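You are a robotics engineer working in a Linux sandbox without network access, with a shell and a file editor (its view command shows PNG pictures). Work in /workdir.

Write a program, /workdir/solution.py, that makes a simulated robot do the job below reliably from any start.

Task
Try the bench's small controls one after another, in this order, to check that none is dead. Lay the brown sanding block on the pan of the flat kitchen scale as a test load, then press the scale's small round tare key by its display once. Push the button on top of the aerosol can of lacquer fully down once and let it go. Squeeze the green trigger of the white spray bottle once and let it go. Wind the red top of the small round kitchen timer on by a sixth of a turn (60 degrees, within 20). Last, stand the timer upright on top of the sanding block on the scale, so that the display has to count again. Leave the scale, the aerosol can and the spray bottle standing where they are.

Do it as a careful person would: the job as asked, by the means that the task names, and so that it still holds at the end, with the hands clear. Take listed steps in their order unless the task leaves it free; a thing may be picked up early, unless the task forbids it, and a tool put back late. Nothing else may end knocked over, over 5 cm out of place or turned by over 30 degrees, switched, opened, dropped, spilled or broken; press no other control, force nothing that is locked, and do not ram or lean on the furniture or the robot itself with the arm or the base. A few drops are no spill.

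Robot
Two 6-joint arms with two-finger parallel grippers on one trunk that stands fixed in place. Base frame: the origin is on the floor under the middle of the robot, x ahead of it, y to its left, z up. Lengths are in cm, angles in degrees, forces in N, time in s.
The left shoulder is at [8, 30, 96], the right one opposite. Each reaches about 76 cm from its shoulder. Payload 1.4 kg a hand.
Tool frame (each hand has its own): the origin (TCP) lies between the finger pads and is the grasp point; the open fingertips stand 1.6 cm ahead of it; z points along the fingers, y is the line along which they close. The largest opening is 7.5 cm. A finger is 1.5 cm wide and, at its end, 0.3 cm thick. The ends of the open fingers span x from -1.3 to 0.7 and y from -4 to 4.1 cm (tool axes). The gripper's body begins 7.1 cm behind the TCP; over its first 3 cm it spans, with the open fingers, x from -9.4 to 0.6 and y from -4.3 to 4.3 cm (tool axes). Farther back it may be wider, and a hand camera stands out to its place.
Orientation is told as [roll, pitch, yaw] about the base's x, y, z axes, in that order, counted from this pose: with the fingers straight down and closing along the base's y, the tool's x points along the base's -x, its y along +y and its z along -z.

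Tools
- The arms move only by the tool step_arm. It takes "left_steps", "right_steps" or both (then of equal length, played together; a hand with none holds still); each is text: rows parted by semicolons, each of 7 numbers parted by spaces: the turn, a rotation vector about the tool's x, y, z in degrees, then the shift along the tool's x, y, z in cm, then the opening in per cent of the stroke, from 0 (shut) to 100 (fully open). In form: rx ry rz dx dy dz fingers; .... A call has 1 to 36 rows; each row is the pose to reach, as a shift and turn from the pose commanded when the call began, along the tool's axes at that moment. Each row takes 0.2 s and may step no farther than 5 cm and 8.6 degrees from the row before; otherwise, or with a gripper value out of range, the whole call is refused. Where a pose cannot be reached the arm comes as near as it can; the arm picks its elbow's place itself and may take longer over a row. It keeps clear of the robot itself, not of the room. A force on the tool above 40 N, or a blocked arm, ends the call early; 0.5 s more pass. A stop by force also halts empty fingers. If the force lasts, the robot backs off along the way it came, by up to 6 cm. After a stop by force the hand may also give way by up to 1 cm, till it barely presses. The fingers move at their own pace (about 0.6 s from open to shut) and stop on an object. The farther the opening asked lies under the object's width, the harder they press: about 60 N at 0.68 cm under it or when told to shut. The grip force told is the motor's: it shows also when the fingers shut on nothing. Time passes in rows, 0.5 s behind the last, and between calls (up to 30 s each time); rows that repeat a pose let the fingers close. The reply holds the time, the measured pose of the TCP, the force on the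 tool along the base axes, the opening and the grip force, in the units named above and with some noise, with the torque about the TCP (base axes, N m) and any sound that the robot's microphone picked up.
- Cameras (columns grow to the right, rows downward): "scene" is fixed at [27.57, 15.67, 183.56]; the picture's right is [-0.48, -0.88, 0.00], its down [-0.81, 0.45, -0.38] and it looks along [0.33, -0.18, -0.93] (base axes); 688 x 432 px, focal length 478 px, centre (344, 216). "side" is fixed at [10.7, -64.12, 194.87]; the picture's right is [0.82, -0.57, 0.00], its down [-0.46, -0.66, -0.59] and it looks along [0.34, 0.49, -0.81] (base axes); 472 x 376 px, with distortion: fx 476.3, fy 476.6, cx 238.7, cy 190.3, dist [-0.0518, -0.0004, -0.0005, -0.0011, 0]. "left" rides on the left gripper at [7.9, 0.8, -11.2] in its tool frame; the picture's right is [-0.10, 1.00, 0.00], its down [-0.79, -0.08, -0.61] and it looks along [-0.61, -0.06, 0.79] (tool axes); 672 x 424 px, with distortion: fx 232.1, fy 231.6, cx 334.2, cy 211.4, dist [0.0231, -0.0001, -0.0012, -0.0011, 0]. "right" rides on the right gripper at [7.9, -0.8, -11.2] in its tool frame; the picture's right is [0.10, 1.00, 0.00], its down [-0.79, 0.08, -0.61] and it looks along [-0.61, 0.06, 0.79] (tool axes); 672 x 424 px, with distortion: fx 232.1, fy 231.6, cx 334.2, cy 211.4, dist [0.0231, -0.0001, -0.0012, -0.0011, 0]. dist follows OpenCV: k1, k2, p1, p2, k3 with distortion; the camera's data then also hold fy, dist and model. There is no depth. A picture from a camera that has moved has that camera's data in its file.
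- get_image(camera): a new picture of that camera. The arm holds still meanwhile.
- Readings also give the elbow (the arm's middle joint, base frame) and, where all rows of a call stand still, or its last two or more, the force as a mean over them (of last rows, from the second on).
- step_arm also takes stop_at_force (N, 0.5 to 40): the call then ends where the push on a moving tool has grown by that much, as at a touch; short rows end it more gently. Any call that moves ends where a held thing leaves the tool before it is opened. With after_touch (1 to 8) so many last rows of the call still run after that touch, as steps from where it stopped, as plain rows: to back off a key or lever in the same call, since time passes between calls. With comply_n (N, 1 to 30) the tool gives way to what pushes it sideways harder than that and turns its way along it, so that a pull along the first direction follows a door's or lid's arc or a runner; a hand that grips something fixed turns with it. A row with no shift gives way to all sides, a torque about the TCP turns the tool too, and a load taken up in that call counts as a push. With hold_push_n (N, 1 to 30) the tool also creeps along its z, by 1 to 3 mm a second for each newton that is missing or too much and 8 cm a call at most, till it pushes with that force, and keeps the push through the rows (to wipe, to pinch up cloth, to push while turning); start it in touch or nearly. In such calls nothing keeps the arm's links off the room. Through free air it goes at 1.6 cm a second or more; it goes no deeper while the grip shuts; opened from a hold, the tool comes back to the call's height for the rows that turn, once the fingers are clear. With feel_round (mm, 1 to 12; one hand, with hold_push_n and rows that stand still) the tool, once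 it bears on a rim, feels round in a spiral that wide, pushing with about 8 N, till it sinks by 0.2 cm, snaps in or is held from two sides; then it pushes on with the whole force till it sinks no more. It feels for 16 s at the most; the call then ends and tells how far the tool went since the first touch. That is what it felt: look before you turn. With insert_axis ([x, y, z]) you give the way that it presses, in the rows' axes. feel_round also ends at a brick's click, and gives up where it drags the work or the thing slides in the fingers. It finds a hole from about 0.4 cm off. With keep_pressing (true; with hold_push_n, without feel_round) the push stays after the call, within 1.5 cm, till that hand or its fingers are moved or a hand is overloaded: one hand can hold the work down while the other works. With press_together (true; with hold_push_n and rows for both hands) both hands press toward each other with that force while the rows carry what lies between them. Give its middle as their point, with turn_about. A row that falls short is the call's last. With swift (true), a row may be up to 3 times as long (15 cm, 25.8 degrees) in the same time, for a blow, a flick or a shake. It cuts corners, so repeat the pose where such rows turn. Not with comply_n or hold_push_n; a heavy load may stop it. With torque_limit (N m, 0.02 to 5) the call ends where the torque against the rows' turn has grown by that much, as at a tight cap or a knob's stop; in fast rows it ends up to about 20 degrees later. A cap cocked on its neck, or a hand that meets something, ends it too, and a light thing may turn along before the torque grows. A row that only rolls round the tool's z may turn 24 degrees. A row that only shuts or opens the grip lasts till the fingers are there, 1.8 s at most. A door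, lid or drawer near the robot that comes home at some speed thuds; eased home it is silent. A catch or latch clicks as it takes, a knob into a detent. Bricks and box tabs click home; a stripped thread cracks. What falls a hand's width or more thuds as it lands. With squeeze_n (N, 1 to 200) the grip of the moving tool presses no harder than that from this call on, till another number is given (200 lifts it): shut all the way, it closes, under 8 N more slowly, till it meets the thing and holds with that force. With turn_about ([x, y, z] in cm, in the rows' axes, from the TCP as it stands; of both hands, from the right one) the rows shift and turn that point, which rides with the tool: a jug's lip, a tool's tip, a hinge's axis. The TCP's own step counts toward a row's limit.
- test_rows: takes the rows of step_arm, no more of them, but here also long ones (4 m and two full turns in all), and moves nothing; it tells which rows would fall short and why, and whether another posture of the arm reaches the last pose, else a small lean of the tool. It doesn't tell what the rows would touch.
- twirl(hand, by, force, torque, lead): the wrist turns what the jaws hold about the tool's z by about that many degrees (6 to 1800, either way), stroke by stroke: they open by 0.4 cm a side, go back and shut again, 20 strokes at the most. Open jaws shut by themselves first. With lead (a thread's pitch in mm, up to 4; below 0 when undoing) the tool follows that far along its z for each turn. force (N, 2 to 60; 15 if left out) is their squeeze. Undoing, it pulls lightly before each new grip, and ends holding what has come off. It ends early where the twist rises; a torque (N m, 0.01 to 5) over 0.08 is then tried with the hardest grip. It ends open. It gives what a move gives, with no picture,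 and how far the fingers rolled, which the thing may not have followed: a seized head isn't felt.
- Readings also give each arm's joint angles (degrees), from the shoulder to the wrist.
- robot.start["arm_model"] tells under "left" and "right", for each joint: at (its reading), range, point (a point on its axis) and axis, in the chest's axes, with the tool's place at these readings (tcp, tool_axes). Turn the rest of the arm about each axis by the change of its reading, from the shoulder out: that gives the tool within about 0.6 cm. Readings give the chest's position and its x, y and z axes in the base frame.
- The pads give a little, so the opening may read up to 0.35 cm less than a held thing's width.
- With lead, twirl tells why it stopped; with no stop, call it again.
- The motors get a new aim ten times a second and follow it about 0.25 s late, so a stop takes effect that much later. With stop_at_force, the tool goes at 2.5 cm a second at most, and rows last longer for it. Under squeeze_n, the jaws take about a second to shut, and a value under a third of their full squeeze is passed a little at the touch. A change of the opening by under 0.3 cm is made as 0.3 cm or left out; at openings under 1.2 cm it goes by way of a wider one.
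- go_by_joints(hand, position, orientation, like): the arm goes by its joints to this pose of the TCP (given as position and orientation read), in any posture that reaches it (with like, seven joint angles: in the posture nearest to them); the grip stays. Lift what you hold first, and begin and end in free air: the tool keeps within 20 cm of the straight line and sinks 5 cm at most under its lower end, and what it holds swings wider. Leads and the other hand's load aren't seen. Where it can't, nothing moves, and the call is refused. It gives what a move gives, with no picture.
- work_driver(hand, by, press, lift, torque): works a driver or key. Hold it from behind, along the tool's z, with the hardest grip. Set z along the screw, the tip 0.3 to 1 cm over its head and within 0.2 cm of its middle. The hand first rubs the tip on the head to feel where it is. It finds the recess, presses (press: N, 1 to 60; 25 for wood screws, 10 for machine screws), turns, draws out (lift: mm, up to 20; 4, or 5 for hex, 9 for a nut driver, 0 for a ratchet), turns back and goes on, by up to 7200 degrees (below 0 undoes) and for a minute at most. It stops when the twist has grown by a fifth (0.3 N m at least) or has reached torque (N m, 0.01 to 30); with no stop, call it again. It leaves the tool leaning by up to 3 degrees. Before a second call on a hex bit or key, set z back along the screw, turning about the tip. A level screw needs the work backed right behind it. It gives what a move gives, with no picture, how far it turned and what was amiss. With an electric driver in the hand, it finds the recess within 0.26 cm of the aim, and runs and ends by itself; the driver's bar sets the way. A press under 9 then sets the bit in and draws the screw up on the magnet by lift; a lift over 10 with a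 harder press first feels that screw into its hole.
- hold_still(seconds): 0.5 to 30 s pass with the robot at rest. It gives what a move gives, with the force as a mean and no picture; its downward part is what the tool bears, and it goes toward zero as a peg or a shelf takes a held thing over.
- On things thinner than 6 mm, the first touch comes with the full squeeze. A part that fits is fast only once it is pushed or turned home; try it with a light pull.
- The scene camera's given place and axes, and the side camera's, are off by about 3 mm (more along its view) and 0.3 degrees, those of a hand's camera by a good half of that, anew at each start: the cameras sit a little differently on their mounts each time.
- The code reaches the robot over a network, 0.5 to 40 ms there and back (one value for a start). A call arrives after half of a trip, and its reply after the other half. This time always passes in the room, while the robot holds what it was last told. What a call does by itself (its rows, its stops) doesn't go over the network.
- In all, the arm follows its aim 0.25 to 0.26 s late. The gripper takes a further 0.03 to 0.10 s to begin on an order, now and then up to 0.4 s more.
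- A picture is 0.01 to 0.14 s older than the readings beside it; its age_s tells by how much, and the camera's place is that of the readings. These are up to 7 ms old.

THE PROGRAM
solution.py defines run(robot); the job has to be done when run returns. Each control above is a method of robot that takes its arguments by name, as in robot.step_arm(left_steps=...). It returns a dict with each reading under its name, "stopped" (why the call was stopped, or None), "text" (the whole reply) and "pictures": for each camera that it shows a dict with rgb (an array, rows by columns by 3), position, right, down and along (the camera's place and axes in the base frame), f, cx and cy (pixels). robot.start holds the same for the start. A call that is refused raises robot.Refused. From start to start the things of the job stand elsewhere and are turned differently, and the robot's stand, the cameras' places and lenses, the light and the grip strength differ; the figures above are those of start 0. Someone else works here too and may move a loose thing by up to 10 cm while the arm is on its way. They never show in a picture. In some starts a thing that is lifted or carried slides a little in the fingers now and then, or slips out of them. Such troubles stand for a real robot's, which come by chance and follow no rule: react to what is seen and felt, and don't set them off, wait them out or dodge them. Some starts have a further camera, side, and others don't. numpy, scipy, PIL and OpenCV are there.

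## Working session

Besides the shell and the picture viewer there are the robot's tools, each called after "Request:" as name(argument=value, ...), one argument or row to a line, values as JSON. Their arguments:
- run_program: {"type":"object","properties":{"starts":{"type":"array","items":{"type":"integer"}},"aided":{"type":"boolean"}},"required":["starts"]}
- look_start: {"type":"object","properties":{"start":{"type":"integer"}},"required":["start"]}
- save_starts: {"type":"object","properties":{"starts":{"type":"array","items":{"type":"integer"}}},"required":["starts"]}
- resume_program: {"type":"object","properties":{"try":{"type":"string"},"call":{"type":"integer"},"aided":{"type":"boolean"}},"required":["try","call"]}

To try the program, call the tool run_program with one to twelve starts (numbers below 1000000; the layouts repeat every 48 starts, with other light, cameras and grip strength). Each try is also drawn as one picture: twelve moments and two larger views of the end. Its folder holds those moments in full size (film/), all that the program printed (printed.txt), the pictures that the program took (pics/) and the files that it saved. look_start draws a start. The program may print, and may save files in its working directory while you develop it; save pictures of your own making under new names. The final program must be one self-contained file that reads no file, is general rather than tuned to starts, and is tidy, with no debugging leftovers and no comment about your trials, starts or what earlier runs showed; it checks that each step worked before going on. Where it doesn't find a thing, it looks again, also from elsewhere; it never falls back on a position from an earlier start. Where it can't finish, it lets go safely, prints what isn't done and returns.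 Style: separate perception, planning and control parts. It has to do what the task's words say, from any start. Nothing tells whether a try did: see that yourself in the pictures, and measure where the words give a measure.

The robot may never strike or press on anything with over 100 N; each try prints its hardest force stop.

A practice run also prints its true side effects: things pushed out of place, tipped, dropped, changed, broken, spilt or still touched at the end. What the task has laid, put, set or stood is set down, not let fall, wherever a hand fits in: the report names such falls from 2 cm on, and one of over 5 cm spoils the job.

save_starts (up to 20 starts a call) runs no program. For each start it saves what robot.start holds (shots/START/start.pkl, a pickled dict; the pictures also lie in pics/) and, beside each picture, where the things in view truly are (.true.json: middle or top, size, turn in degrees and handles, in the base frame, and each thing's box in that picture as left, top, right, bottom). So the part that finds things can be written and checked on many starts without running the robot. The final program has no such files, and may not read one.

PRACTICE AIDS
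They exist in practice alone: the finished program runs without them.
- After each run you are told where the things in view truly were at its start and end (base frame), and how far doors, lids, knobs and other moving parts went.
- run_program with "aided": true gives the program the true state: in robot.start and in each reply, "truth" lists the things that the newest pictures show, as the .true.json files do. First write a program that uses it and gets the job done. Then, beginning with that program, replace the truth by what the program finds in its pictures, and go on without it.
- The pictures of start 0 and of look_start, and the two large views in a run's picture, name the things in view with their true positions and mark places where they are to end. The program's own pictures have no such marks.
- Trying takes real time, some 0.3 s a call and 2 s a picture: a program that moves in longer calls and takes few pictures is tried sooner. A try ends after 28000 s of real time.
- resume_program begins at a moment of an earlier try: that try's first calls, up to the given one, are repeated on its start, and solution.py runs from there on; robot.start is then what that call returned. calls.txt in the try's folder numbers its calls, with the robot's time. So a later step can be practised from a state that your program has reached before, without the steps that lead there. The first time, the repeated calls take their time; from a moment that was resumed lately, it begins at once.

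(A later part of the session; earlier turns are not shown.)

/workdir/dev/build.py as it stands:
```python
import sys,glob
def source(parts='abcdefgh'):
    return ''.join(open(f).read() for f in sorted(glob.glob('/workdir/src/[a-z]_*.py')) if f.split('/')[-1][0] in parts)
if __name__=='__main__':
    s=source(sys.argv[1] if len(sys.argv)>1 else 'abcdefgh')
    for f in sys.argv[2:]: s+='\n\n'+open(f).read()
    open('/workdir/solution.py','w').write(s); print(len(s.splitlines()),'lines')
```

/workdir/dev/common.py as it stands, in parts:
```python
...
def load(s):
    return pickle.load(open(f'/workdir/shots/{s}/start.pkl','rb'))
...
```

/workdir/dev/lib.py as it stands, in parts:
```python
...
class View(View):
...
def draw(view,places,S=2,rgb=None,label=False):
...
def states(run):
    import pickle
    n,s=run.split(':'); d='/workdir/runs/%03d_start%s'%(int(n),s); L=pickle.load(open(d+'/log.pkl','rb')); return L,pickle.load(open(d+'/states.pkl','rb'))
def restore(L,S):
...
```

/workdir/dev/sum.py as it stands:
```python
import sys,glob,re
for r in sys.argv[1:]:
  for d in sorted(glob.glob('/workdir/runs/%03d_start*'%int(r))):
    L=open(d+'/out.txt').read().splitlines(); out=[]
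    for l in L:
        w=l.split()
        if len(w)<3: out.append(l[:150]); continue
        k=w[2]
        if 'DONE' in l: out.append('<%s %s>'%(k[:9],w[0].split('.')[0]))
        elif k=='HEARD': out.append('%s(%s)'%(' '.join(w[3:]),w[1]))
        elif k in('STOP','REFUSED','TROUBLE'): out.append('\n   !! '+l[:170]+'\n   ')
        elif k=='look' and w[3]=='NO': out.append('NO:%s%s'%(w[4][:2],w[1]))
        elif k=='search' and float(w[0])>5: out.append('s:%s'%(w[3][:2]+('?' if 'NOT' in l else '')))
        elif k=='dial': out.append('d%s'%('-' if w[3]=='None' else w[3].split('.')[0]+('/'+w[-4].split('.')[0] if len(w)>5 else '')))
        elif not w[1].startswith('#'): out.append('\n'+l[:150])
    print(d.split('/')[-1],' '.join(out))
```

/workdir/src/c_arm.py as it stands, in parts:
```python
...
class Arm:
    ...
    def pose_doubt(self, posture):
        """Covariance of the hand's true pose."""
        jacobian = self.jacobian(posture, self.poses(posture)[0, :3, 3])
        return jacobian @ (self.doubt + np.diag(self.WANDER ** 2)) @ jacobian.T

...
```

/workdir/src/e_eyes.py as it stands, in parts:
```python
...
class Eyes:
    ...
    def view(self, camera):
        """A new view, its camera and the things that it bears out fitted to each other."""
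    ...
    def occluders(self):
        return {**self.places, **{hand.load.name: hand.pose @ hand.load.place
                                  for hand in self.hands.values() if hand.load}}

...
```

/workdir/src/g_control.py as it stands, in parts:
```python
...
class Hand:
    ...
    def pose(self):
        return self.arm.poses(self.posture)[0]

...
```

Request:
run_program(
  starts=[2,3,4,5,8,12,14,20],
  aided=true,
)

```text
start 2: the program ran to its end; ended at 228 s after 100 calls; force stops 0; side effects: none; picture: runs/024_start2/film.png
truly, at the start (base frame, cm): sanding block middle [40.5, 20.4, 81.5], turned 0.0 degrees; kitchen scale pan top [51.8, 5.0, 81.8], turned -90.0 degrees; kitchen scale tare button middle [41.4, -0.5, 81.9], slid to -0.0 (shut 0.0, open 0.2); lacquer spray button middle [60.0, -13.0, 99.2], slid to -0.0 (shut 0.0, open 0.3); spray bottle trigger middle [45.0, -24.9, 102.5], turned to -0.0 degrees (shut 0.0, open 20.0); dial middle [54.7, 29.4, 84.8], turned to 0.0 degrees (shut 0.0, open 355.0); kitchen timer middle [54.7, 29.4, 81.7], turned -49.0 degrees; rubber stamp middle [43.0, 30.0, 83.9], turned -90.0 degrees; spray bottle middle [45.0, -21.3, 93.5], turned 90.0 degrees; lacquer spray can middle [60.0, -13.0, 89.0], turned -90.0 degrees; kitchen scale middle [50.0, 5.0, 80.9], turned -90.0 degrees; right table drawer middle [56.1, 4.5, 70.1], slid to 0.0 (shut 0.0, open 32.0); middle table drawer middle [56.1, 55.0, 70.1], slid to 0.0 (shut 0.0, open 32.0)
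truly, at the end (base frame, cm): sanding block middle [52.0, 5.0, 83.3], turned 0.0 degrees; kitchen scale pan top [51.8, 5.0, 81.8], turned -90.0 degrees; kitchen scale tare button middle [41.4, -0.5, 81.9], slid to -0.0 (shut 0.0, open 0.2); lacquer spray button middle [60.0, -13.0, 99.2], slid to -0.0 (shut 0.0, open 0.3); spray bottle trigger middle [45.0, -25.2, 102.5], turned to -0.0 degrees (shut 0.0, open 20.0); dial middle [52.1, 5.2, 89.6], turned to 66.0 degrees (shut 0.0, open 355.0); kitchen timer middle [52.1, 5.2, 86.5], turned -48.0 degrees; spray bottle middle [45.0, -21.6, 93.5], turned 90.0 degrees; rubber stamp middle [43.0, 30.0, 83.9], turned -90.0 degrees; lacquer spray can middle [60.0, -13.0, 89.0], turned -90.0 degrees; kitchen scale middle [50.0, 5.0, 80.9], turned -90.0 degrees
truly, parts that move: kitchen scale tare button slides from 0 (shut) to 2 (open) mm: -0 at the start, -0 to 2 on the way, -0 at the end; lacquer spray button slides from 0 (shut) to 3 (open) mm: -0 at the start, -0 to -0 on the way, -0 at the end; spray bottle trigger turns from 0 (shut) to 20 (open) degrees: -0 at the start, -0 to 20 on the way, -0 at the end; dial turns from 0 (shut) to 355 (open) degrees: 0 at the start, 0 to 67.5 on the way, 66 at the end; right table drawer slides from 0 (shut) to 320 (open) mm: 0 at the start, 0 to 0 on the way, 0 at the end; middle table drawer slides from 0 (shut) to 320 (open) mm: 0 at the start, 0 to 0 on the way, 0 at the end
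All steps are done. The dial was read at 66 degrees.

start 3: the program ran to its end; ended at 296 s after 150 calls; force stops 0; side effects: none; picture: runs/024_start3/film.png
truly, at the start (base frame, cm): sanding block middle [46.5, 10.3, 81.5], turned 173.0 degrees; kitchen scale pan top [56.8, -5.0, 81.8], turned -90.0 degrees; kitchen scale tare button middle [46.4, -10.5, 81.9], slid to -0.0 (shut 0.0, open 0.2); lacquer spray button middle [65.0, -23.0, 99.2], slid to -0.0 (shut 0.0, open 0.3); spray bottle trigger middle [50.0, -34.9, 102.5], turned to -0.0 degrees (shut 0.0, open 20.0); dial middle [63.6, 9.6, 84.8], turned to 0.0 degrees (shut 0.0, open 355.0); kitchen timer middle [63.6, 9.6, 81.7], turned -100.0 degrees; rubber stamp middle [48.0, 20.0, 83.9], turned -90.0 degrees; spray bottle middle [50.0, -31.3, 93.5], turned 90.0 degrees; middle table drawer middle [61.1, 45.0, 70.1], slid to 0.0 (shut 0.0, open 32.0); lacquer spray can middle [65.0, -23.0, 89.0], turned -90.0 degrees; kitchen scale middle [55.0, -5.0, 80.9], turned -90.0 degrees; paint can key middle [70.0, 54.8, 80.3], turned -78.0 degrees; right table drawer middle [61.1, -5.5, 70.1], slid to 0.0 (shut 0.0, open 32.0)
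truly, at the end (base frame, cm): sanding block middle [57.0, -5.0, 83.3], turned -180.0 degrees; kitchen scale pan top [56.8, -5.0, 81.8], turned -90.0 degrees; kitchen scale tare button middle [46.4, -10.5, 81.9], slid to -0.0 (shut 0.0, open 0.2); lacquer spray button middle [65.0, -23.0, 99.2], slid to -0.0 (shut 0.0, open 0.3); spray bottle trigger middle [49.9, -35.0, 102.5], turned to -0.0 degrees (shut 0.0, open 20.0); dial middle [57.1, -5.3, 89.6], turned to 58.6 degrees (shut 0.0, open 355.0); kitchen timer middle [57.1, -5.3, 86.5], turned -118.0 degrees; spray bottle middle [49.9, -31.4, 93.5], turned 90.0 degrees; rubber stamp middle [48.0, 20.0, 83.9], turned -90.0 degrees; lacquer spray can middle [65.0, -23.0, 89.0], turned -90.0 degrees
truly, parts that move: kitchen scale tare button slides from 0 (shut) to 2 (open) mm: -0 at the start, -0 to 2 on the way, -0 at the end; lacquer spray button slides from 0 (shut) to 3 (open) mm: -0 at the start, -0 to -0 on the way, -0 at the end; spray bottle trigger turns from 0 (shut) to 20 (open) degrees: -0 at the start, -0 to 20 on the way, -0 at the end; dial turns from 0 (shut) to 355 (open) degrees: 0 at the start, 0 to 62.9 on the way, 58.6 at the end; middle table drawer slides from 0 (shut) to 320 (open) mm: 0 at the start, 0 to 0 on the way, 0 at the end; right table drawer slides from 0 (shut) to 320 (open) mm: 0 at the start, 0 to 0 on the way, 0 at the end
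All steps are done. The dial was read at 62 degrees.

start 4: the program ran to its end; ended at 263 s after 128 calls; force stops 0; side effects: none; picture: runs/024_start4/film.png
truly, at the start (base frame, cm): sanding block middle [56.5, 8.9, 81.5], turned -173.0 degrees; kitchen scale pan top [61.8, -5.0, 81.8], turned -90.0 degrees; kitchen scale tare button middle [51.4, -10.5, 81.9], slid to -0.0 (shut 0.0, open 0.2); lacquer spray button middle [70.0, -23.0, 99.2], slid to -0.0 (shut 0.0, open 0.3); spray bottle trigger middle [55.0, -34.9, 102.5], turned to -0.0 degrees (shut 0.0, open 20.0); dial middle [65.4, 18.6, 84.8], turned to 0.0 degrees (shut 0.0, open 355.0); kitchen timer middle [65.4, 18.6, 81.7], turned -18.0 degrees; rubber stamp middle [53.0, 20.0, 83.9], turned -90.0 degrees; spray bottle middle [55.0, -31.3, 93.5], turned 90.0 degrees; middle table drawer middle [66.1, 45.0, 70.1], slid to 0.0 (shut 0.0, open 32.0); kitchen scale middle [60.0, -5.0, 80.9], turned -90.0 degrees; lacquer spray can middle [70.0, -23.0, 89.0], turned -90.0 degrees; paint can key middle [75.0, 54.8, 80.3], turned -78.0 degrees
truly, at the end (base frame, cm): sanding block middle [61.8, -4.7, 83.3], turned -169.0 degrees; kitchen scale pan top [61.8, -5.0, 81.8], turned -90.0 degrees; kitchen scale tare button middle [51.4, -10.5, 81.9], slid to -0.0 (shut 0.0, open 0.2); lacquer spray button middle [70.0, -23.0, 99.2], slid to -0.0 (shut 0.0, open 0.3); spray bottle trigger middle [54.9, -35.1, 102.5], turned to -0.0 degrees (shut 0.0, open 20.0); dial middle [62.5, -4.8, 89.6], turned to 54.5 degrees (shut 0.0, open 355.0); kitchen timer middle [62.5, -4.8, 86.5], turned -78.0 degrees; spray bottle middle [54.9, -31.4, 93.5], turned 90.0 degrees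; rubber stamp middle [53.0, 20.0, 83.9], turned -90.0 degrees
truly, parts that move: kitchen scale tare button slides from 0 (shut) to 2 (open) mm: -0 at the start, -0 to 2 on the way, -0 at the end; lacquer spray button slides from 0 (shut) to 3 (open) mm: -0 at the start, -0 to -0 on the way, -0 at the end; spray bottle trigger turns from 0 (shut) to 20 (open) degrees: -0 at the start, -0 to 20 on the way, -0 at the end; dial turns from 0 (shut) to 355 (open) degrees: 0 at the start, 0 to 59.4 on the way, 54.5 at the end; middle table drawer slides from 0 (shut) to 320 (open) mm: 0 at the start, 0 to 0 on the way, 0 at the end; right table drawer slides from 0 (shut) to 320 (open) mm: 0 at the start, 0 to 0 on the way, 0 at the end
All steps are done. The dial was read at 63 degrees.

start 5: the program ran to its end; ended at 268 s after 125 calls; force stops 0; side effects: none; picture: runs/024_start5/film.png
truly, at the start (base frame, cm): sanding block middle [48.0, 9.0, 81.5], turned -90.0 degrees; kitchen scale pan top [56.8, -5.0, 81.8], turned -90.0 degrees; kitchen scale tare button middle [46.4, -10.5, 81.9], slid to -0.0 (shut 0.0, open 0.2); lacquer spray button middle [65.0, -23.0, 99.2], slid to -0.0 (shut 0.0, open 0.3); spray bottle trigger middle [50.0, -34.9, 102.5], turned to -0.0 degrees (shut 0.0, open 20.0); dial middle [63.3, 17.6, 84.8], turned to 0.0 degrees (shut 0.0, open 355.0); kitchen timer middle [63.3, 17.6, 81.7], turned -6.0 degrees; rubber stamp middle [48.0, 20.0, 83.9], turned -90.0 degrees; spray bottle middle [50.0, -31.3, 93.5], turned 90.0 degrees; middle table drawer middle [61.1, 45.0, 70.1], slid to 0.0 (shut 0.0, open 32.0); lacquer spray can middle [65.0, -23.0, 89.0], turned -90.0 degrees; kitchen scale middle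 [55.0, -5.0, 80.9], turned -90.0 degrees; paint can key middle [70.0, 54.8, 80.3], turned -78.0 degrees; right table drawer middle [61.1, -5.5, 70.1], slid to 0.0 (shut 0.0, open 32.0)
truly, at the end (base frame, cm): sanding block middle [57.1, -4.9, 83.3], turned -110.0 degrees; kitchen scale pan top [56.8, -5.0, 81.8], turned -90.0 degrees; kitchen scale tare button middle [46.4, -10.5, 81.9], slid to -0.0 (shut 0.0, open 0.2); lacquer spray button middle [65.0, -23.0, 99.2], slid to -0.0 (shut 0.0, open 0.3); spray bottle trigger middle [49.9, -34.9, 102.5], turned to -0.0 degrees (shut 0.0, open 20.0); dial middle [57.4, -5.0, 89.6], turned to 55.7 degrees (shut 0.0, open 355.0); kitchen timer middle [57.4, -5.0, 86.5], turned -80.0 degrees; spray bottle middle [49.9, -31.2, 93.5], turned 90.0 degrees; rubber stamp middle [48.0, 20.0, 83.9], turned -90.0 degrees; lacquer spray can middle [65.0, -23.0, 89.0], turned -90.0 degrees
truly, parts that move: kitchen scale tare button slides from 0 (shut) to 2 (open) mm: -0 at the start, -0 to 2 on the way, -0 at the end; lacquer spray button slides from 0 (shut) to 3 (open) mm: -0 at the start, -0 to -0 on the way, -0 at the end; spray bottle trigger turns from 0 (shut) to 20 (open) degrees: -0 at the start, -0 to 20 on the way, -0 at the end; dial turns from 0 (shut) to 355 (open) degrees: 0 at the start, 0 to 59.8 on the way, 55.7 at the end; middle table drawer slides from 0 (shut) to 320 (open) mm: 0 at the start, 0 to 0 on the way, 0 at the end; right table drawer slides from 0 (shut) to 320 (open) mm: 0 at the start, 0 to 0 on the way, 0 at the end
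All steps are done. The dial was read at 60 degrees.

start 8: the program ran to its end; ended at 254 s after 116 calls; force stops 0; side effects: none; picture: runs/024_start8/film.png
truly, at the start (base frame, cm): sanding block middle [48.0, 19.0, 81.5], turned -90.0 degrees; kitchen scale pan top [56.8, 5.0, 81.8], turned -90.0 degrees; kitchen scale tare button middle [46.4, -0.5, 81.9], slid to -0.0 (shut 0.0, open 0.2); lacquer spray button middle [65.0, -13.0, 99.2], slid to -0.0 (shut 0.0, open 0.3); spray bottle trigger middle [50.0, -24.9, 102.5], turned to -0.0 degrees (shut 0.0, open 20.0); dial middle [64.5, 34.7, 84.8], turned to 0.0 degrees (shut 0.0, open 355.0); kitchen timer middle [64.5, 34.7, 81.7], turned 47.0 degrees; rubber stamp middle [48.0, 30.0, 83.9], turned -90.0 degrees; spray bottle middle [50.0, -21.3, 93.5], turned 90.0 degrees; kitchen scale middle [55.0, 5.0, 80.9], turned -90.0 degrees; middle table drawer middle [61.1, 55.0, 70.1], slid to 0.0 (shut 0.0, open 32.0); right table drawer middle [61.1, 4.5, 70.1], slid to 0.0 (shut 0.0, open 32.0); lacquer spray can middle [65.0, -13.0, 89.0], turned -90.0 degrees
truly, at the end (base frame, cm): sanding block middle [56.9, 4.5, 83.3], turned -61.0 degrees; kitchen scale pan top [56.8, 5.0, 81.8], turned -90.0 degrees; kitchen scale tare button middle [46.4, -0.5, 81.9], slid to -0.0 (shut 0.0, open 0.2); lacquer spray button middle [65.0, -13.0, 99.2], slid to -0.0 (shut 0.0, open 0.3); spray bottle trigger middle [50.1, -25.3, 102.5], turned to -0.0 degrees (shut 0.0, open 20.0); dial middle [56.8, 4.5, 89.6], turned to 64.6 degrees (shut 0.0, open 355.0); kitchen timer middle [56.8, 4.5, 86.5], turned -67.0 degrees; spray bottle middle [50.0, -21.6, 93.5], turned 90.0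 degrees; rubber stamp middle [48.0, 30.0, 83.9], turned -90.0 degrees
truly, parts that move: kitchen scale tare button slides from 0 (shut) to 2 (open) mm: -0 at the start, -0 to 2 on the way, -0 at the end; lacquer spray button slides from 0 (shut) to 3 (open) mm: -0 at the start, -0 to -0 on the way, -0 at the end; spray bottle trigger turns from 0 (shut) to 20 (open) degrees: -0 at the start, -0 to 20 on the way, -0 at the end; dial turns from 0 (shut) to 355 (open) degrees: 0 at the start, 0 to 68.5 on the way, 64.6 at the end; middle table drawer slides from 0 (shut) to 320 (open) mm: 0 at the start, 0 to 0 on the way, 0 at the end; right table drawer slides from 0 (shut) to 320 (open) mm: 0 at the start, 0 to 0 on the way, 0 at the end
All steps are done. The dial was read at 68 degrees.

start 12: the program ran to its end; ended at 275 s after 133 calls; force stops 0; side effects: none; picture: runs/024_start12/film.png
truly, at the start (base frame, cm): sanding block middle [48.0, 19.0, 81.5], turned -90.0 degrees; kitchen scale pan top [56.8, 5.0, 81.8], turned -90.0 degrees; kitchen scale tare button middle [46.4, -0.5, 81.9], slid to -0.0 (shut 0.0, open 0.2); lacquer spray button middle [65.0, -13.0, 99.2], slid to -0.0 (shut 0.0, open 0.3); spray bottle trigger middle [50.0, -24.9, 102.5], turned to -0.0 degrees (shut 0.0, open 20.0); dial middle [62.5, 28.3, 84.8], turned to 0.0 degrees (shut 0.0, open 355.0); kitchen timer middle [62.5, 28.3, 81.7], turned 61.0 degrees; rubber stamp middle [48.0, 30.0, 83.9], turned -90.0 degrees; spray bottle middle [50.0, -21.3, 93.5], turned 90.0 degrees; kitchen scale middle [55.0, 5.0, 80.9], turned -90.0 degrees; middle table drawer middle [61.1, 55.0, 70.1], slid to 0.0 (shut 0.0, open 32.0); right table drawer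 middle [61.1, 4.5, 70.1], slid to 0.0 (shut 0.0, open 32.0); lacquer spray can middle [65.0, -13.0, 89.0], turned -90.0 degrees
truly, at the end (base frame, cm): sanding block middle [56.8, 4.7, 83.3], turned -61.0 degrees; kitchen scale pan top [56.8, 5.0, 81.8], turned -90.0 degrees; kitchen scale tare button middle [46.4, -0.5, 81.9], slid to -0.0 (shut 0.0, open 0.2); lacquer spray button middle [65.0, -13.0, 99.2], slid to -0.0 (shut 0.0, open 0.3); spray bottle trigger middle [50.0, -25.2, 102.5], turned to -0.0 degrees (shut 0.0, open 20.0); dial middle [57.0, 4.7, 89.6], turned to 62.6 degrees (shut 0.0, open 355.0); kitchen timer middle [57.0, 4.7, 86.5], turned -47.0 degrees; spray bottle middle [50.0, -21.5, 93.5], turned 90.0 degrees; rubber stamp middle [48.0, 30.0, 83.9], turned -90.0 degrees; lacquer spray can middle [65.0, -13.0, 89.0], turned -90.0 degrees
truly, parts that move: kitchen scale tare button slides from 0 (shut) to 2 (open) mm: -0 at the start, -0 to 2 on the way, -0 at the end; lacquer spray button slides from 0 (shut) to 3 (open) mm: -0 at the start, -0 to -0 on the way, -0 at the end; spray bottle trigger turns from 0 (shut) to 20 (open) degrees: -0 at the start, -0 to 20 on the way, -0 at the end; dial turns from 0 (shut) to 355 (open) degrees: 0 at the start, 0 to 67.1 on the way, 62.6 at the end; middle table drawer slides from 0 (shut) to 320 (open) mm: 0 at the start, 0 to 0 on the way, 0 at the end; right table drawer slides from 0 (shut) to 320 (open) mm: 0 at the start, 0 to 0 on the way, 0 at the end
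All steps are done. The dial was read at 65 degrees.

start 14: the program ran to its end; ended at 339 s after 152 calls; force stops 0; side effects: none; picture: runs/024_start14/film.png
truly, at the start (base frame, cm): sanding block middle [43.0, 14.0, 81.5], turned -90.0 degrees; kitchen scale pan top [51.8, 0.0, 81.8], turned -90.0 degrees; kitchen scale tare button middle [41.4, -5.5, 81.9], slid to -0.0 (shut 0.0, open 0.2); lacquer spray button middle [60.0, -18.0, 99.2], slid to -0.0 (shut 0.0, open 0.3); spray bottle trigger middle [45.0, -29.9, 102.5], turned to -0.0 degrees (shut 0.0, open 20.0); dial middle [57.0, 20.6, 84.8], turned to 0.0 degrees (shut 0.0, open 355.0); kitchen timer middle [57.0, 20.6, 81.7], turned -152.0 degrees; rubber stamp middle [43.0, 25.0, 83.9], turned -90.0 degrees; spray bottle middle [45.0, -26.3, 93.5], turned 90.0 degrees; lacquer spray can middle [60.0, -18.0, 89.0], turned -90.0 degrees; middle table drawer middle [56.1, 50.0, 70.1], slid to 0.0 (shut 0.0, open 32.0); kitchen scale middle [50.0, 0.0, 80.9], turned -90.0 degrees; right table drawer middle [56.1, -0.5, 70.1], slid to 0.0 (shut 0.0, open 32.0); paint can key middle [65.0, 59.8, 80.3], turned -78.0 degrees
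truly, at the end (base frame, cm): sanding block middle [51.8, 0.3, 83.3], turned -100.0 degrees; kitchen scale pan top [51.8, 0.0, 81.8], turned -90.0 degrees; kitchen scale tare button middle [41.4, -5.5, 81.9], slid to -0.0 (shut 0.0, open 0.2); lacquer spray button middle [60.0, -18.0, 99.2], slid to -0.0 (shut 0.0, open 0.3); spray bottle trigger middle [45.0, -30.2, 102.5], turned to -0.0 degrees (shut 0.0, open 20.0); dial middle [51.8, 0.2, 89.6], turned to 64.0 degrees (shut 0.0, open 355.0); kitchen timer middle [51.8, 0.2, 86.5], turned -83.0 degrees; spray bottle middle [44.9, -26.6, 93.5], turned 92.0 degrees; rubber stamp middle [43.0, 25.0, 83.9], turned -90.0 degrees; lacquer spray can middle [60.0, -18.0, 89.0], turned -90.0 degrees
truly, parts that move: kitchen scale tare button slides from 0 (shut) to 2 (open) mm: -0 at the start, -0 to 2 on the way, -0 at the end; lacquer spray button slides from 0 (shut) to 3 (open) mm: -0 at the start, -0 to -0 on the way, -0 at the end; spray bottle trigger turns from 0 (shut) to 20 (open) degrees: -0 at the start, -0 to 20 on the way, -0 at the end; dial turns from 0 (shut) to 355 (open) degrees: 0 at the start, 0 to 67.3 on the way, 64 at the end; middle table drawer slides from 0 (shut) to 320 (open) mm: 0 at the start, 0 to 0 on the way, 0 at the end; right table drawer slides from 0 (shut) to 320 (open) mm: 0 at the start, 0 to 0 on the way, 0 at the end
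All steps are done. The dial was read at 68 degrees.

start 20: the program ran to its end; ended at 267 s after 121 calls; force stops 0; side effects: none; picture: runs/024_start20/film.png
truly, at the start (base frame, cm): sanding block middle [48.2, 15.7, 81.5], turned 176.0 degrees; kitchen scale pan top [56.8, 0.0, 81.8], turned -90.0 degrees; kitchen scale tare button middle [46.4, -5.5, 81.9], slid to -0.0 (shut 0.0, open 0.2); lacquer spray button middle [65.0, -18.0, 99.2], slid to -0.0 (shut 0.0, open 0.3); spray bottle trigger middle [50.0, -29.9, 102.5], turned to -0.0 degrees (shut 0.0, open 20.0); dial middle [60.2, 17.6, 84.8], turned to 0.0 degrees (shut 0.0, open 355.0); kitchen timer middle [60.2, 17.6, 81.7], turned 34.0 degrees; rubber stamp middle [48.0, 25.0, 83.9], turned -90.0 degrees; spray bottle middle [50.0, -26.3, 93.5], turned 90.0 degrees; kitchen scale middle [55.0, 0.0, 80.9], turned -90.0 degrees; middle table drawer middle [61.1, 50.0, 70.1], slid to 0.0 (shut 0.0, open 32.0); lacquer spray can middle [65.0, -18.0, 89.0], turned -90.0 degrees; right table drawer middle [61.1, -0.5, 70.1], slid to 0.0 (shut 0.0, open 32.0); paint can key middle [70.0, 59.8, 80.3], turned -78.0 degrees
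truly, at the end (base frame, cm): sanding block middle [56.9, -0.2, 83.3], turned 170.0 degrees; kitchen scale pan top [56.8, 0.0, 81.8], turned -90.0 degrees; kitchen scale tare button middle [46.4, -5.5, 81.9], slid to -0.0 (shut 0.0, open 0.2); lacquer spray button middle [65.0, -18.0, 99.2], slid to -0.0 (shut 0.0, open 0.3); spray bottle trigger middle [50.0, -30.1, 102.5], turned to -0.0 degrees (shut 0.0, open 20.0); dial middle [57.4, -0.3, 89.6], turned to 63.3 degrees (shut 0.0, open 355.0); kitchen timer middle [57.4, -0.3, 86.5], turned -74.0 degrees; spray bottle middle [50.0, -26.4, 93.5], turned 90.0 degrees; rubber stamp middle [48.0, 25.0, 83.9], turned -90.0 degrees; lacquer spray can middle [65.0, -18.0, 89.0], turned -90.0 degrees
truly, parts that move: kitchen scale tare button slides from 0 (shut) to 2 (open) mm: -0 at the start, -0 to 2 on the way, -0 at the end; lacquer spray button slides from 0 (shut) to 3 (open) mm: -0 at the start, -0 to -0 on the way, -0 at the end; spray bottle trigger turns from 0 (shut) to 20 (open) degrees: -0 at the start, -0 to 20 on the way, -0 at the end; dial turns from 0 (shut) to 355 (open) degrees: 0 at the start, 0 to 66.8 on the way, 63.3 at the end; middle table drawer slides from 0 (shut) to 320 (open) mm: 0 at the start, 0 to 0 on the way, 0 at the end; right table drawer slides from 0 (shut) to 320 (open) mm: 0 at the start, 0 to 0 on the way, 0 at the end
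All steps are done. The dial was read at 67 degrees.
```

```bash
cd /workdir/dev; export OMP_NUM_THREADS=1; python3 sum.py 24; grep -h "bear_down" ../runs/0{1,2}*/out.txt | cut -c1-220 | tail -40
```

```text
024_start12 <lay_block 49> click(#34) <press_tar 67> click(#40) <push_can 84> click(#49) <squeeze_t 110> d- d- d- d- d2/1 d- d34/34 d- d5/65 <wind_time 235> <stand_tim 273>
024_start14 <lay_block 49> click(#36) <press_tar 70> click(#47) <push_can 102> click(#56) <squeeze_t 126> d- d- d- d- d- d- d- d- d- d- d2/2 d36/35 d35/34 d8/67 <wind_time 302> <stand_tim 337>
024_start2 <lay_block 53> click(#38) <press_tar 80> click(#46) <push_can 110> click(#53) <squeeze_t 131> d0/0 d- d33/33 d- d6/66 <wind_time 190> <stand_tim 226>
024_start20 <lay_block 49> click(#43) <press_tar 82> click(#49) <push_can 100> click(#56) <squeeze_t 122> s:ti NO:ti#65 d- d- d- d- d3/1 d36/34 d34/33 d7/66 <wind_time 227> s:bo <stand_tim 265>
024_start3 
   !!  37.9 #23 STOP stopped in row 5 (left hand): the held thing left the tool; the commanded pose is now the measured one
    
   !!  38.7 #24 TROUBLE Failure('the left arm was stopped (stopped in row 5 (left hand): the held thing left the tool; the commanded pose is now the measured one)') bl[47.9, 8.
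    <lay_block 82> click(#51) <press_tar 101> click(#58) <push_can 120> click(#67) <squeeze_t 144> s:ti NO:ti#77 d5/0 d17/17 d16/16 d37/36 d35/35 d56/56 d56/55 d2/62 <wind_time 259> <stand_tim 294>
024_start4 <lay_block 52> click(#34) <press_tar 69> click(#40) <push_can 86> click(#49) <squeeze_t 109> d- d- d- d- d3/0 d- d36/29 d- d3/57 <wind_time 225> s:ca <stand_tim 261>
024_start5 <lay_block 49> click(#36) <press_tar 69> click(#42) <push_can 87> click(#51) <squeeze_t 110> d- d- d- d- d- d- d2/1 d- d31/30 d- d0/58 <wind_time 233> <stand_tim 266>
024_start8 <lay_block 49> click(#34) <press_tar 67> click(#40) <push_can 85> click(#47) <squeeze_t 107> d- d- d- d- d2/1 d- d32/34 d- d8/67 <wind_time 219> <stand_tim 252>
 76.7 #40 bear_down [-0.4  -0.14 -0.42 -0.23  0.84  0.04] F [-2.0, -0.4, 6.8] T bl[52.2, 5.1, 83.3]|0,0 ti[54.7, 29.4, 81.7]|-49,0 0.0 0.2 -0.0 -0.0
106.0 #48 bear_down [-0.02 -0.1  -0.32  0.15 -0.56  0.07] F [-2.9, 2.6, 2.0] T bl[52.2, 5.1, 83.3]|0,0 ti[54.7, 29.4, 81.7]|-49,0 0.0 -0.0 -0.0 -0.0
152.1 #69 bear_down [-0.28  0.07 -0.72 -0.17  0.72 -0.21] F [-2.6, -0.1, 10.1] T bl[52.2, 5.1, 83.3]|0,0 ti[54.6, 29.5, 81.7]|-49,0 0.1 -0.0 -0.0 -0.0
158.1 #71 bear_down [-0.14  0.12 -0.21  0.12  0.05 -0.06] F [7.5, 0.5, -0.2] T bl[52.2, 5.1, 83.3]|0,0 ti[54.6, 29.5, 81.7]|-50,0 34.6 -0.0 -0.0 -0.0
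178.9 #85 bear_down [-0.07  0.08 -0.45 -0.02  0.28  0.2 ] F [5.2, -0.3, 11.3] T bl[52.2, 5.1, 83.3]|0,0 ti[54.6, 29.5, 81.7]|-50,0 32.8 -0.0 -0.0 -0.0
185.0 #87 bear_down [ 0.12  0.01 -0.06 -0.19 -0.41  0.1 ] F [-1.4, 0.4, -0.2] T bl[52.2, 5.1, 83.3]|0,0 ti[54.5, 29.5, 81.7]|-50,0 67.4 -0.0 -0.0 -0.0
114.4 #57 bear_down [-0.23 -0.06 -0.29  0.11  0.63 -0.14] F [-4.4, -3.1, 6.4] T bl[55.1, 5.9, 83.3]|-11,0 ti[70.0, 21.1, 81.7]|94,0 0.0 0.2 -0.0 -0.0
131.8 #63 bear_down [-0.1   0.12 -0.37  0.44 -0.74 -0.39] F [-2.4, -0.4, 2.0] T bl[55.1, 5.9, 83.3]|-11,0 ti[70.0, 21.1, 81.7]|94,0 0.0 -0.0 -0.0 -0.0
181.2 #86 bear_down [ 0.22  0.03  0.11 -0.1  -0.6  -0.24] F [6.2, -2.1, 0.1] T bl[55.1, 5.9, 83.3]|-11,0 ti[70.1, 21.1, 81.7]|94,0 0.7 -0.0 -0.0 -0.0
187.2 #88 bear_down [ 0.14 -0.17  0.17  0.04 -0.82 -0.18] F [4.8, -1.5, -0.7] T bl[55.1, 5.9, 83.3]|-11,0 ti[69.8, 21.1, 81.7]|62,0 2.8 -0.0 -0.0 -0.0
205.9 #100 bear_down [ 0.18  0.06  0.11  0.18 -0.17 -0.01] F [1.1, -0.4, -0.3] T bl[55.1, 5.9, 83.3]|-11,0 ti[70.0, 21.2, 81.7]|61,0 0.0 -0.0 -0.0 -0.0
211.0 #102 bear_down [ 0.13 -0.29  0.11 -0.35 -0.61 -0.18] F [3.4, -1.6, -0.1] T bl[55.1, 5.9, 83.3]|-11,0 ti[70.0, 21.1, 81.8]|41,1 5.1 -0.0 -0.0 -0.0
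235.3 #119 bear_down [ 0.01 -0.02  0.12 -0.26 -0.09 -0.27] F [-0.2, 0.2, -0.6] T bl[55.1, 5.9, 83.3]|-11,0 ti[69.9, 21.2, 81.8]|40,0 2.3 -0.0 -0.0 -0.0
241.4 #121 bear_down [ 0.05 -0.05 -0.03 -0.16 -0.35 -0.16] F [1.5, -0.3, -0.4] T bl[55.1, 5.9, 83.3]|-11,0 ti[69.8, 21.0, 81.7]|6,0 2.9 -0.0 -0.0 -0.0
258.6 #132 bear_down [ 0.08 -0.03  0.07  0.13 -0.34 -0.12] F [1.1, 0.0, -1.7] T bl[55.1, 5.9, 83.3]|-11,0 ti[69.8, 21.0, 81.7]|5,0 0.8 -0.0 -0.0 -0.0
264.6 #134 bear_down [ 0.16 -0.17 -0.03 -0.07 -0.59 -0.27] F [5.5, -1.5, -0.6] T bl[55.1, 5.9, 83.3]|-11,0 ti[69.8, 20.8, 81.7]|-27,0 3.4 -0.0 -0.0 -0.0
105.0 #56 bear_down [-0.18 -0.07 -0.27  0.12  0.52 -0.09] F [-1.9, -0.2, 5.8] T bl[62.0, 0.0, 83.3]|-9,0 ti[65.3, 30.0, 81.7]|-104,0 0.0 0.2 -0.0 -0.0
122.4 #62 bear_down [ 0.05 -0.16 -0.38  0.37 -0.65 -0.21] F [0.5, 0.5, 2.3] T bl[62.0, 0.0, 83.3]|-9,0 ti[65.3, 30.0, 81.7]|-104,0 0.0 -0.0 -0.0 -0.0
 73.7 #36 bear_down [-0.18 -0.14 -0.33 -0.19  0.43 -0.24] F [2.5, 2.9, 8.9] T bl[57.0, 4.8, 83.3]|-10,0 ti[72.2, 23.0, 81.7]|24,0 0.0 0.2 -0.0 -0.0
107.0 #48 bear_down [-0.06  0.1  -0.66  0.24  0.38 -0.4 ] F [-5.9, 4.3, 1.5] T bl[57.0, 4.8, 83.3]|-10,0 ti[72.2, 23.0, 81.7]|24,0 0.0 -0.0 -0.0 -0.0
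 71.4 #39 bear_down [-0.28 -0.09 -0.36 -0.03  0.63  0.24] F [-0.1, 0.6, 6.5] T bl[51.9, -4.9, 83.3]|-170,0 ti[58.4, 26.0, 81.7]|-75,0 0.0 0.2 -0.0 -0.0
 88.8 #45 bear_down [ 0.02 -0.1  -0.43 -0.32  0.27  0.05] F [-0.8, -0.5, 0.5] T bl[51.9, -4.9, 83.3]|-170,0 ti[58.4, 26.0, 81.7]|-75,0 0.0 -0.0 -0.0 -0.0
113.9 #57 bear_down [-0.3  -0.   -0.34 -0.09  0.46  0.16] F [-7.9, -5.2, 2.7] T bl[62.4, 4.9, 83.3]|-11,0 ti[70.0, 21.1, 81.7]|94,0 0.0 0.2 -0.0 -0.0
131.3 #63 bear_down [-0.03 -0.08 -0.43  0.14 -0.6  -0.3 ] F [-1.9, -0.3, 2.0] T bl[62.4, 4.9, 83.3]|-11,0 ti[70.0, 21.1, 81.7]|94,0 0.0 -0.0 -0.0 -0.0
 64.2 #34 bear_down [-0.24  0.04 -0.28 -0.16  0.52 -0.01] F [-5.7, 4.9, 6.2] T bl[56.8, 4.7, 83.3]|-61,0 ti[62.5, 28.3, 81.7]|61,0 0.0 0.2 -0.0 -0.0
 81.6 #40 bear_down [ 0.03 -0.11 -0.33 -0.5  -0.06 -0.23] F [-4.5, 2.5, 1.0] T bl[56.8, 4.7, 83.3]|-61,0 ti[62.5, 28.3, 81.7]|61,0 0.0 -0.0 -0.0 -0.0
 66.7 #36 bear_down [-0.32 -0.02 -0.31  0.06  0.55  0.07] F [-1.6, -1.5, 5.4] T bl[51.8, 0.3, 83.3]|-100,0 ti[57.0, 20.6, 81.7]|-152,0 0.0 0.2 -0.0 -0.0
 99.3 #47 bear_down [-0.06  0.1  -0.5  -0.28  0.18  0.17] F [-6.7, 4.9, 0.9] T bl[51.8, 0.3, 83.3]|-100,0 ti[57.0, 20.6, 81.7]|-152,0 0.0 -0.0 -0.0 -0.0
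 76.9 #38 bear_down [-0.21 -0.15 -0.38 -0.13  0.42 -0.23] F [0.0, 0.4, 5.4] T bl[52.0, 5.0, 83.3]|0,0 ti[54.7, 29.4, 81.7]|-49,0 0.0 0.2 -0.0 -0.0
106.6 #46 bear_down [-0.04  0.05 -0.5   0.28 -0.7   0.25] F [-3.5, 3.7, 2.5] T bl[52.0, 5.0, 83.3]|0,0 ti[54.7, 29.4, 81.7]|-49,0 0.0 -0.0 -0.0 -0.0
 79.3 #43 bear_down [-0.18 -0.04 -0.43 -0.42  0.24  0.16] F [-1.5, -2.3, 5.9] T bl[56.9, -0.2, 83.3]|170,0 ti[60.2, 17.6, 81.7]|34,0 0.0 0.2 -0.0 -0.0
 96.8 #49 bear_down [-0.13 -0.14 -0.38  0.48 -0.44 -0.16] F [-0.3, 0.4, 2.7] T bl[56.9, -0.2, 83.3]|170,0 ti[60.2, 17.6, 81.7]|34,0 0.0 -0.0 -0.0 -0.0
 98.2 #51 bear_down [-0.12 -0.16 -0.23 -0.05  0.21 -0.09] F [-2.1, -1.4, 7.4] T bl[57.0, -5.0, 83.3]|-180,0 ti[63.6, 9.6, 81.7]|-100,0 0.0 0.2 -0.0 -0.0
117.0 #58 bear_down [ 0.07 -0.21 -0.46  0.37 -0.47 -0.52] F [-0.9, -0.2, 3.5] T bl[57.0, -5.0, 83.3]|-180,0 ti[63.6, 9.6, 81.7]|-100,0 0.0 -0.0 -0.0 -0.0
 66.0 #34 bear_down [-0.15  0.07 -0.24  0.14  0.26  0.03] F [-0.7, -0.4, 7.5] T bl[61.8, -4.6, 83.3]|-169,0 ti[65.4, 18.6, 81.7]|-18,0 0.0 0.2 -0.0 -0.0
 83.4 #40 bear_down [ 0.03 -0.05 -0.33  0.46 -0.85 -0.53] F [-4.7, -0.2, 2.3] T bl[61.8, -4.6, 83.3]|-169,0 ti[65.4, 18.6, 81.7]|-18,0 0.0 -0.0 -0.0 -0.0
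 66.5 #36 bear_down [-0.23 -0.01 -0.34 -0.22  0.64  0.31] F [-1.1, -0.7, 6.2] T bl[57.1, -4.9, 83.3]|-110,0 ti[63.3, 17.6, 81.7]|-6,0 0.0 0.2 -0.0 -0.0
 83.8 #42 bear_down [-0.05  0.01 -0.32 -0.1  -0.72 -0.23] F [-1.3, 0.3, 2.1] T bl[57.1, -4.9, 83.3]|-110,0 ti[63.3, 17.6, 81.7]|-6,0 0.0 -0.0 -0.0 -0.0
 64.3 #34 bear_down [-0.17  0.02 -0.24 -0.09  0.47  0.  ] F [2.2, -3.5, 8.3] T bl[56.9, 4.5, 83.3]|-61,0 ti[64.5, 34.7, 81.7]|47,0 0.0 0.2 -0.0 -0.0
 81.7 #40 bear_down [-0.04 -0.05 -0.39 -0.55 -0.02 -0.49] F [-6.8, 4.8, 2.2] T bl[56.9, 4.5, 83.3]|-61,0 ti[64.5, 34.7, 81.7]|47,0 0.0 -0.0 -0.0 -0.0
```

```bash
cd /workdir/dev; export OMP_NUM_THREADS=1; cat > t7.py <<'E'
import glob,pickle
for d in sorted(glob.glob('/workdir/runs/*/log.pkl')):
    try: L=pickle.load(open(d,'rb'))
    except Exception as e: continue
    out=[]
    for i,(n,k,o) in enumerate(L):
        if not o: continue
        for t in o.get('truth',[]):
            if t['name']=='lacquer spray button' and abs(t['now'])>0.01:
                out.append('#%d %.2f Fz=%s %s %s'%(i,t['now'],o.get('right_ft_force',[0,0,0])[2],o.get('heard',''),(o.get('stopped') or '')[:30]))
    if out: print(d.split('/')[3],out)
E
python3 t7.py; sed -n 20,45p ../runs/024_start3/out.txt | cut -c1-220
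```

```text
010_start0 ['#60 0.12 Fz=8.7 click ']
011_start0 ['#11 0.02 Fz=5.3  ', '#12 0.06 Fz=8.3  ', '#13 0.10 Fz=7.5  ', '#42 0.08 Fz=8.3  ']
012_start0 ['#23 0.05 Fz=6.9  ']
013_start13 ['#11 0.02 Fz=7.5  ', '#12 0.02 Fz=0  ', '#14 0.03 Fz=3.8 click ', '#15 0.17 Fz=11.0 click ', '#16 0.17 Fz=9.5  ', '#17 0.16 Fz=7.9  ', '#18 0.25 Fz=11.5  ', '#19 0.25 Fz=8.4  ', '#20 0.30 Fz=13.9  ', '#21 0.30 Fz=0  ', '#22 0.30 Fz=11.0  ', '#23 0.30 Fz=15.0  ', '#24 0.30 Fz=15.3  ', '#25 0.30 Fz=13.4  ', '#26 0.30 Fz=18.1  ', '#27 0.30 Fz=14.9  ']
017_start0 ['#25 0.03 Fz=7.8  ']
018_start0 ['#49 0.05 Fz=8.1  ', '#65 0.04 Fz=7.6  ']
019_start0 ['#36 0.06 Fz=7.7  ', '#52 0.03 Fz=6.8  ', '#53 0.07 Fz=7.2  ']
019_start13 ['#25 0.04 Fz=8.1  ', '#26 0.09 Fz=8.2  ', '#27 0.13 Fz=8.5 click ', '#28 0.16 Fz=9.8  ', '#50 0.15 Fz=9.6 click ', '#51 0.09 Fz=7.7  ', '#52 0.12 Fz=7.8  ', '#53 0.22 Fz=9.1  ', '#54 0.22 Fz=8.5  ', '#55 0.26 Fz=10.6  ', '#56 0.30 Fz=15.1  ', '#57 0.30 Fz=13.9  ', '#58 0.30 Fz=14.6  ']
 18.7 #14 view side sc0.84 bl0.98 ti0.71 ca0.78 bo0.72 st0.90
 18.7 #15 view left sc0.92 bl0.95 ti0.65 ca0.83 bo0.66 st0.62 d=[-0.1  0.2  0.2  0.   0.1  0.1]
 18.7 #16 view right sc0.92 bl0.86 ti0.86 ca0.71 bo0.91 st0.70 d=[-0.5  0.7  0.2  1.3  0.4 -0.5]
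 18.7 #16 survey sc(54.9,-4.9,80.0|0) bl(46.6,10.4,80.0|-8) ti(63.5,9.6,80.0|0) ca(65.0,-23.0,80.0|0) bo(50.2,-30.6,80.0|0) st(47.8,19.8,80.0|0)
 25.9 #17 follow l 1 (44.1,10.8,89.3 az-8 t39) lag [-0.1 -0.  -0.1 -0.  -0.2 -0.2]
 25.9 #17 set_fingers (7.5,) 7.49 T bl[46.5, 10.3, 81.5]|173,0 ti[63.6, 9.6, 81.7]|-100,0 0.0 -0.0 -0.0 -0.0
 25.9 #18 view left sc0.78 bl1.00 ti0.70 ca0.62 bo0.68 st0.90 d=[-0.4 -0.5 -0.2 -0.1 -0.  -0.3]
 25.9 #18 look ok bl(46.8,10.6,80.0|-7)  T bl[46.5, 10.3, 81.5]|173,0 ti[63.6, 9.6, 81.7]|-100,0 0.0 -0.0 -0.0 -0.0
 30.3 #19 follow l 2 (46.8,10.6,83.3 az-7 t40) lag [ 0.1 -0.1  0.1 -0.2 -0.2 -0.1]
 30.3 #19 settle [ 0.13 -0.12  0.13 -0.16 -0.2  -0.13]
 30.3 #20 view left sc0.84 bl0.95 ti0.72 ca0.66 st0.75 d=[-0.  -0.1 -0.4  0.3 -0.4 -0.2]
 30.3 #20 look ok bl(46.7,10.6,80.0|-7)  T bl[46.5, 10.3, 81.5]|173,0 ti[63.6, 9.6, 81.7]|-100,0 0.0 -0.0 -0.0 -0.0
 33.2 #21 set_fingers (0,) 6.12 T bl[46.5, 10.1, 81.5]|173,0 ti[63.6, 9.6, 81.7]|-100,0 0.0 -0.0 -0.0 -0.0
 35.2 #22 follow l 1 (46.7,10.5,84.9 az-7 t40) lag [ 0.1 -0.   0.1 -0.1 -0.2 -0.1]
 37.9 #23 STOP stopped in row 5 (left hand): the held thing left the tool; the commanded pose is now the measured one
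 38.7 #24 TROUBLE Failure('the left arm was stopped (stopped in row 5 (left hand): the held thing left the tool; the commanded pose is now the measured one)') bl[47.9, 8.6, 81.5]|179,0 ti[63.6, 9.6, 81.7]|-100,0 0.0 -0.0
 41.0 #25 set_fingers (7.5,) 7.49 T bl[47.9, 8.6, 81.5]|179,0 ti[63.6, 9.6, 81.7]|-100,0 0.0 -0.0 -0.0 -0.0
 44.3 #26 follow l 2 (45.9,8.5,93.1 az-11 t40) lag [-0.4  0.2 -0.6  0.5  0.7 -0. ]
 49.3 #27 follow l 1 (32.0,36.0,108.0 az-22 t43) lag [ 0.1  0.1 -0.3 -0.1  0.5 -0. ]
 49.3 #27 set_fingers (7.5,) 7.49 T bl[47.9, 8.6, 81.5]|179,0 ti[63.6, 9.6, 81.7]|-100,0 0.0 -0.0 -0.0 -0.0
 49.3 #28 view scene sc0.93 ti0.72 ca0.69 bo0.73 st0.89 bl0.80
 49.3 #29 view side sc0.85 ti0.73 ca0.77 bo0.72 st1.00 bl0.95
 49.3 #30 view left sc0.91 ti0.66 ca0.81 bo0.65 st0.44 bl0.92 d=[ 0.1 -0.   0.3 -0.5 -0.5  0.2]
 49.3 #31 view right sc0.93 ti0.83 ca0.75 bo0.92 st0.58 bl0.77 d=[-0.1 -0.   0.1  0.2  0.1 -0.4]
 49.3 #31 survey sc(55.1,-4.9,80.0|0) ti(63.7,9.5,80.0|0) ca(65.1,-23.1,80.0|0) bo(50.2,-30.7,80.0|1) st(48.1,20.1,80.0|0) bl(48.2,8.4,80.0|-3)
 58.3 #32 follow r 1 (45.9,8.6,88.5 az-3 t34) lag [ 0.1 -0.1 -0.   0.1  0.1 -0.2]
```

```bash
cd /workdir/dev; export OMP_NUM_THREADS=1; cat > t8.py <<'E'
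from lib import *
import sys
L,SS=states(sys.argv[1]); ims=[]
for S in SS:
    if S['i'] in map(int,sys.argv[2:]):
        E=restore(L,S); h=E.hands[S['camera']]
        p=L[S['i']][2]['pictures'][S['camera']]
        v0=View(p,h.pose@E.mounts[h.name]); ims.append(draw(v0,E.occluders(),1,label=True))
        v=E.view(S['camera']); ims.append(draw(v,E.occluders(),1,label=True))
        print(np.sqrt(np.diag(h.arm.pose_doubt(h.posture))))
cv2.imwrite('../out/z.png',np.vstack([np.hstack(ims[i:i+2]) for i in range(0,len(ims),2)])[...,::-1])
E
python3 t8.py 23:0 34 42
```

```text
[0.29 0.36 0.39 0.65 0.66 0.78]
[0.34 0.37 0.37 0.61 0.63 1.07]
```

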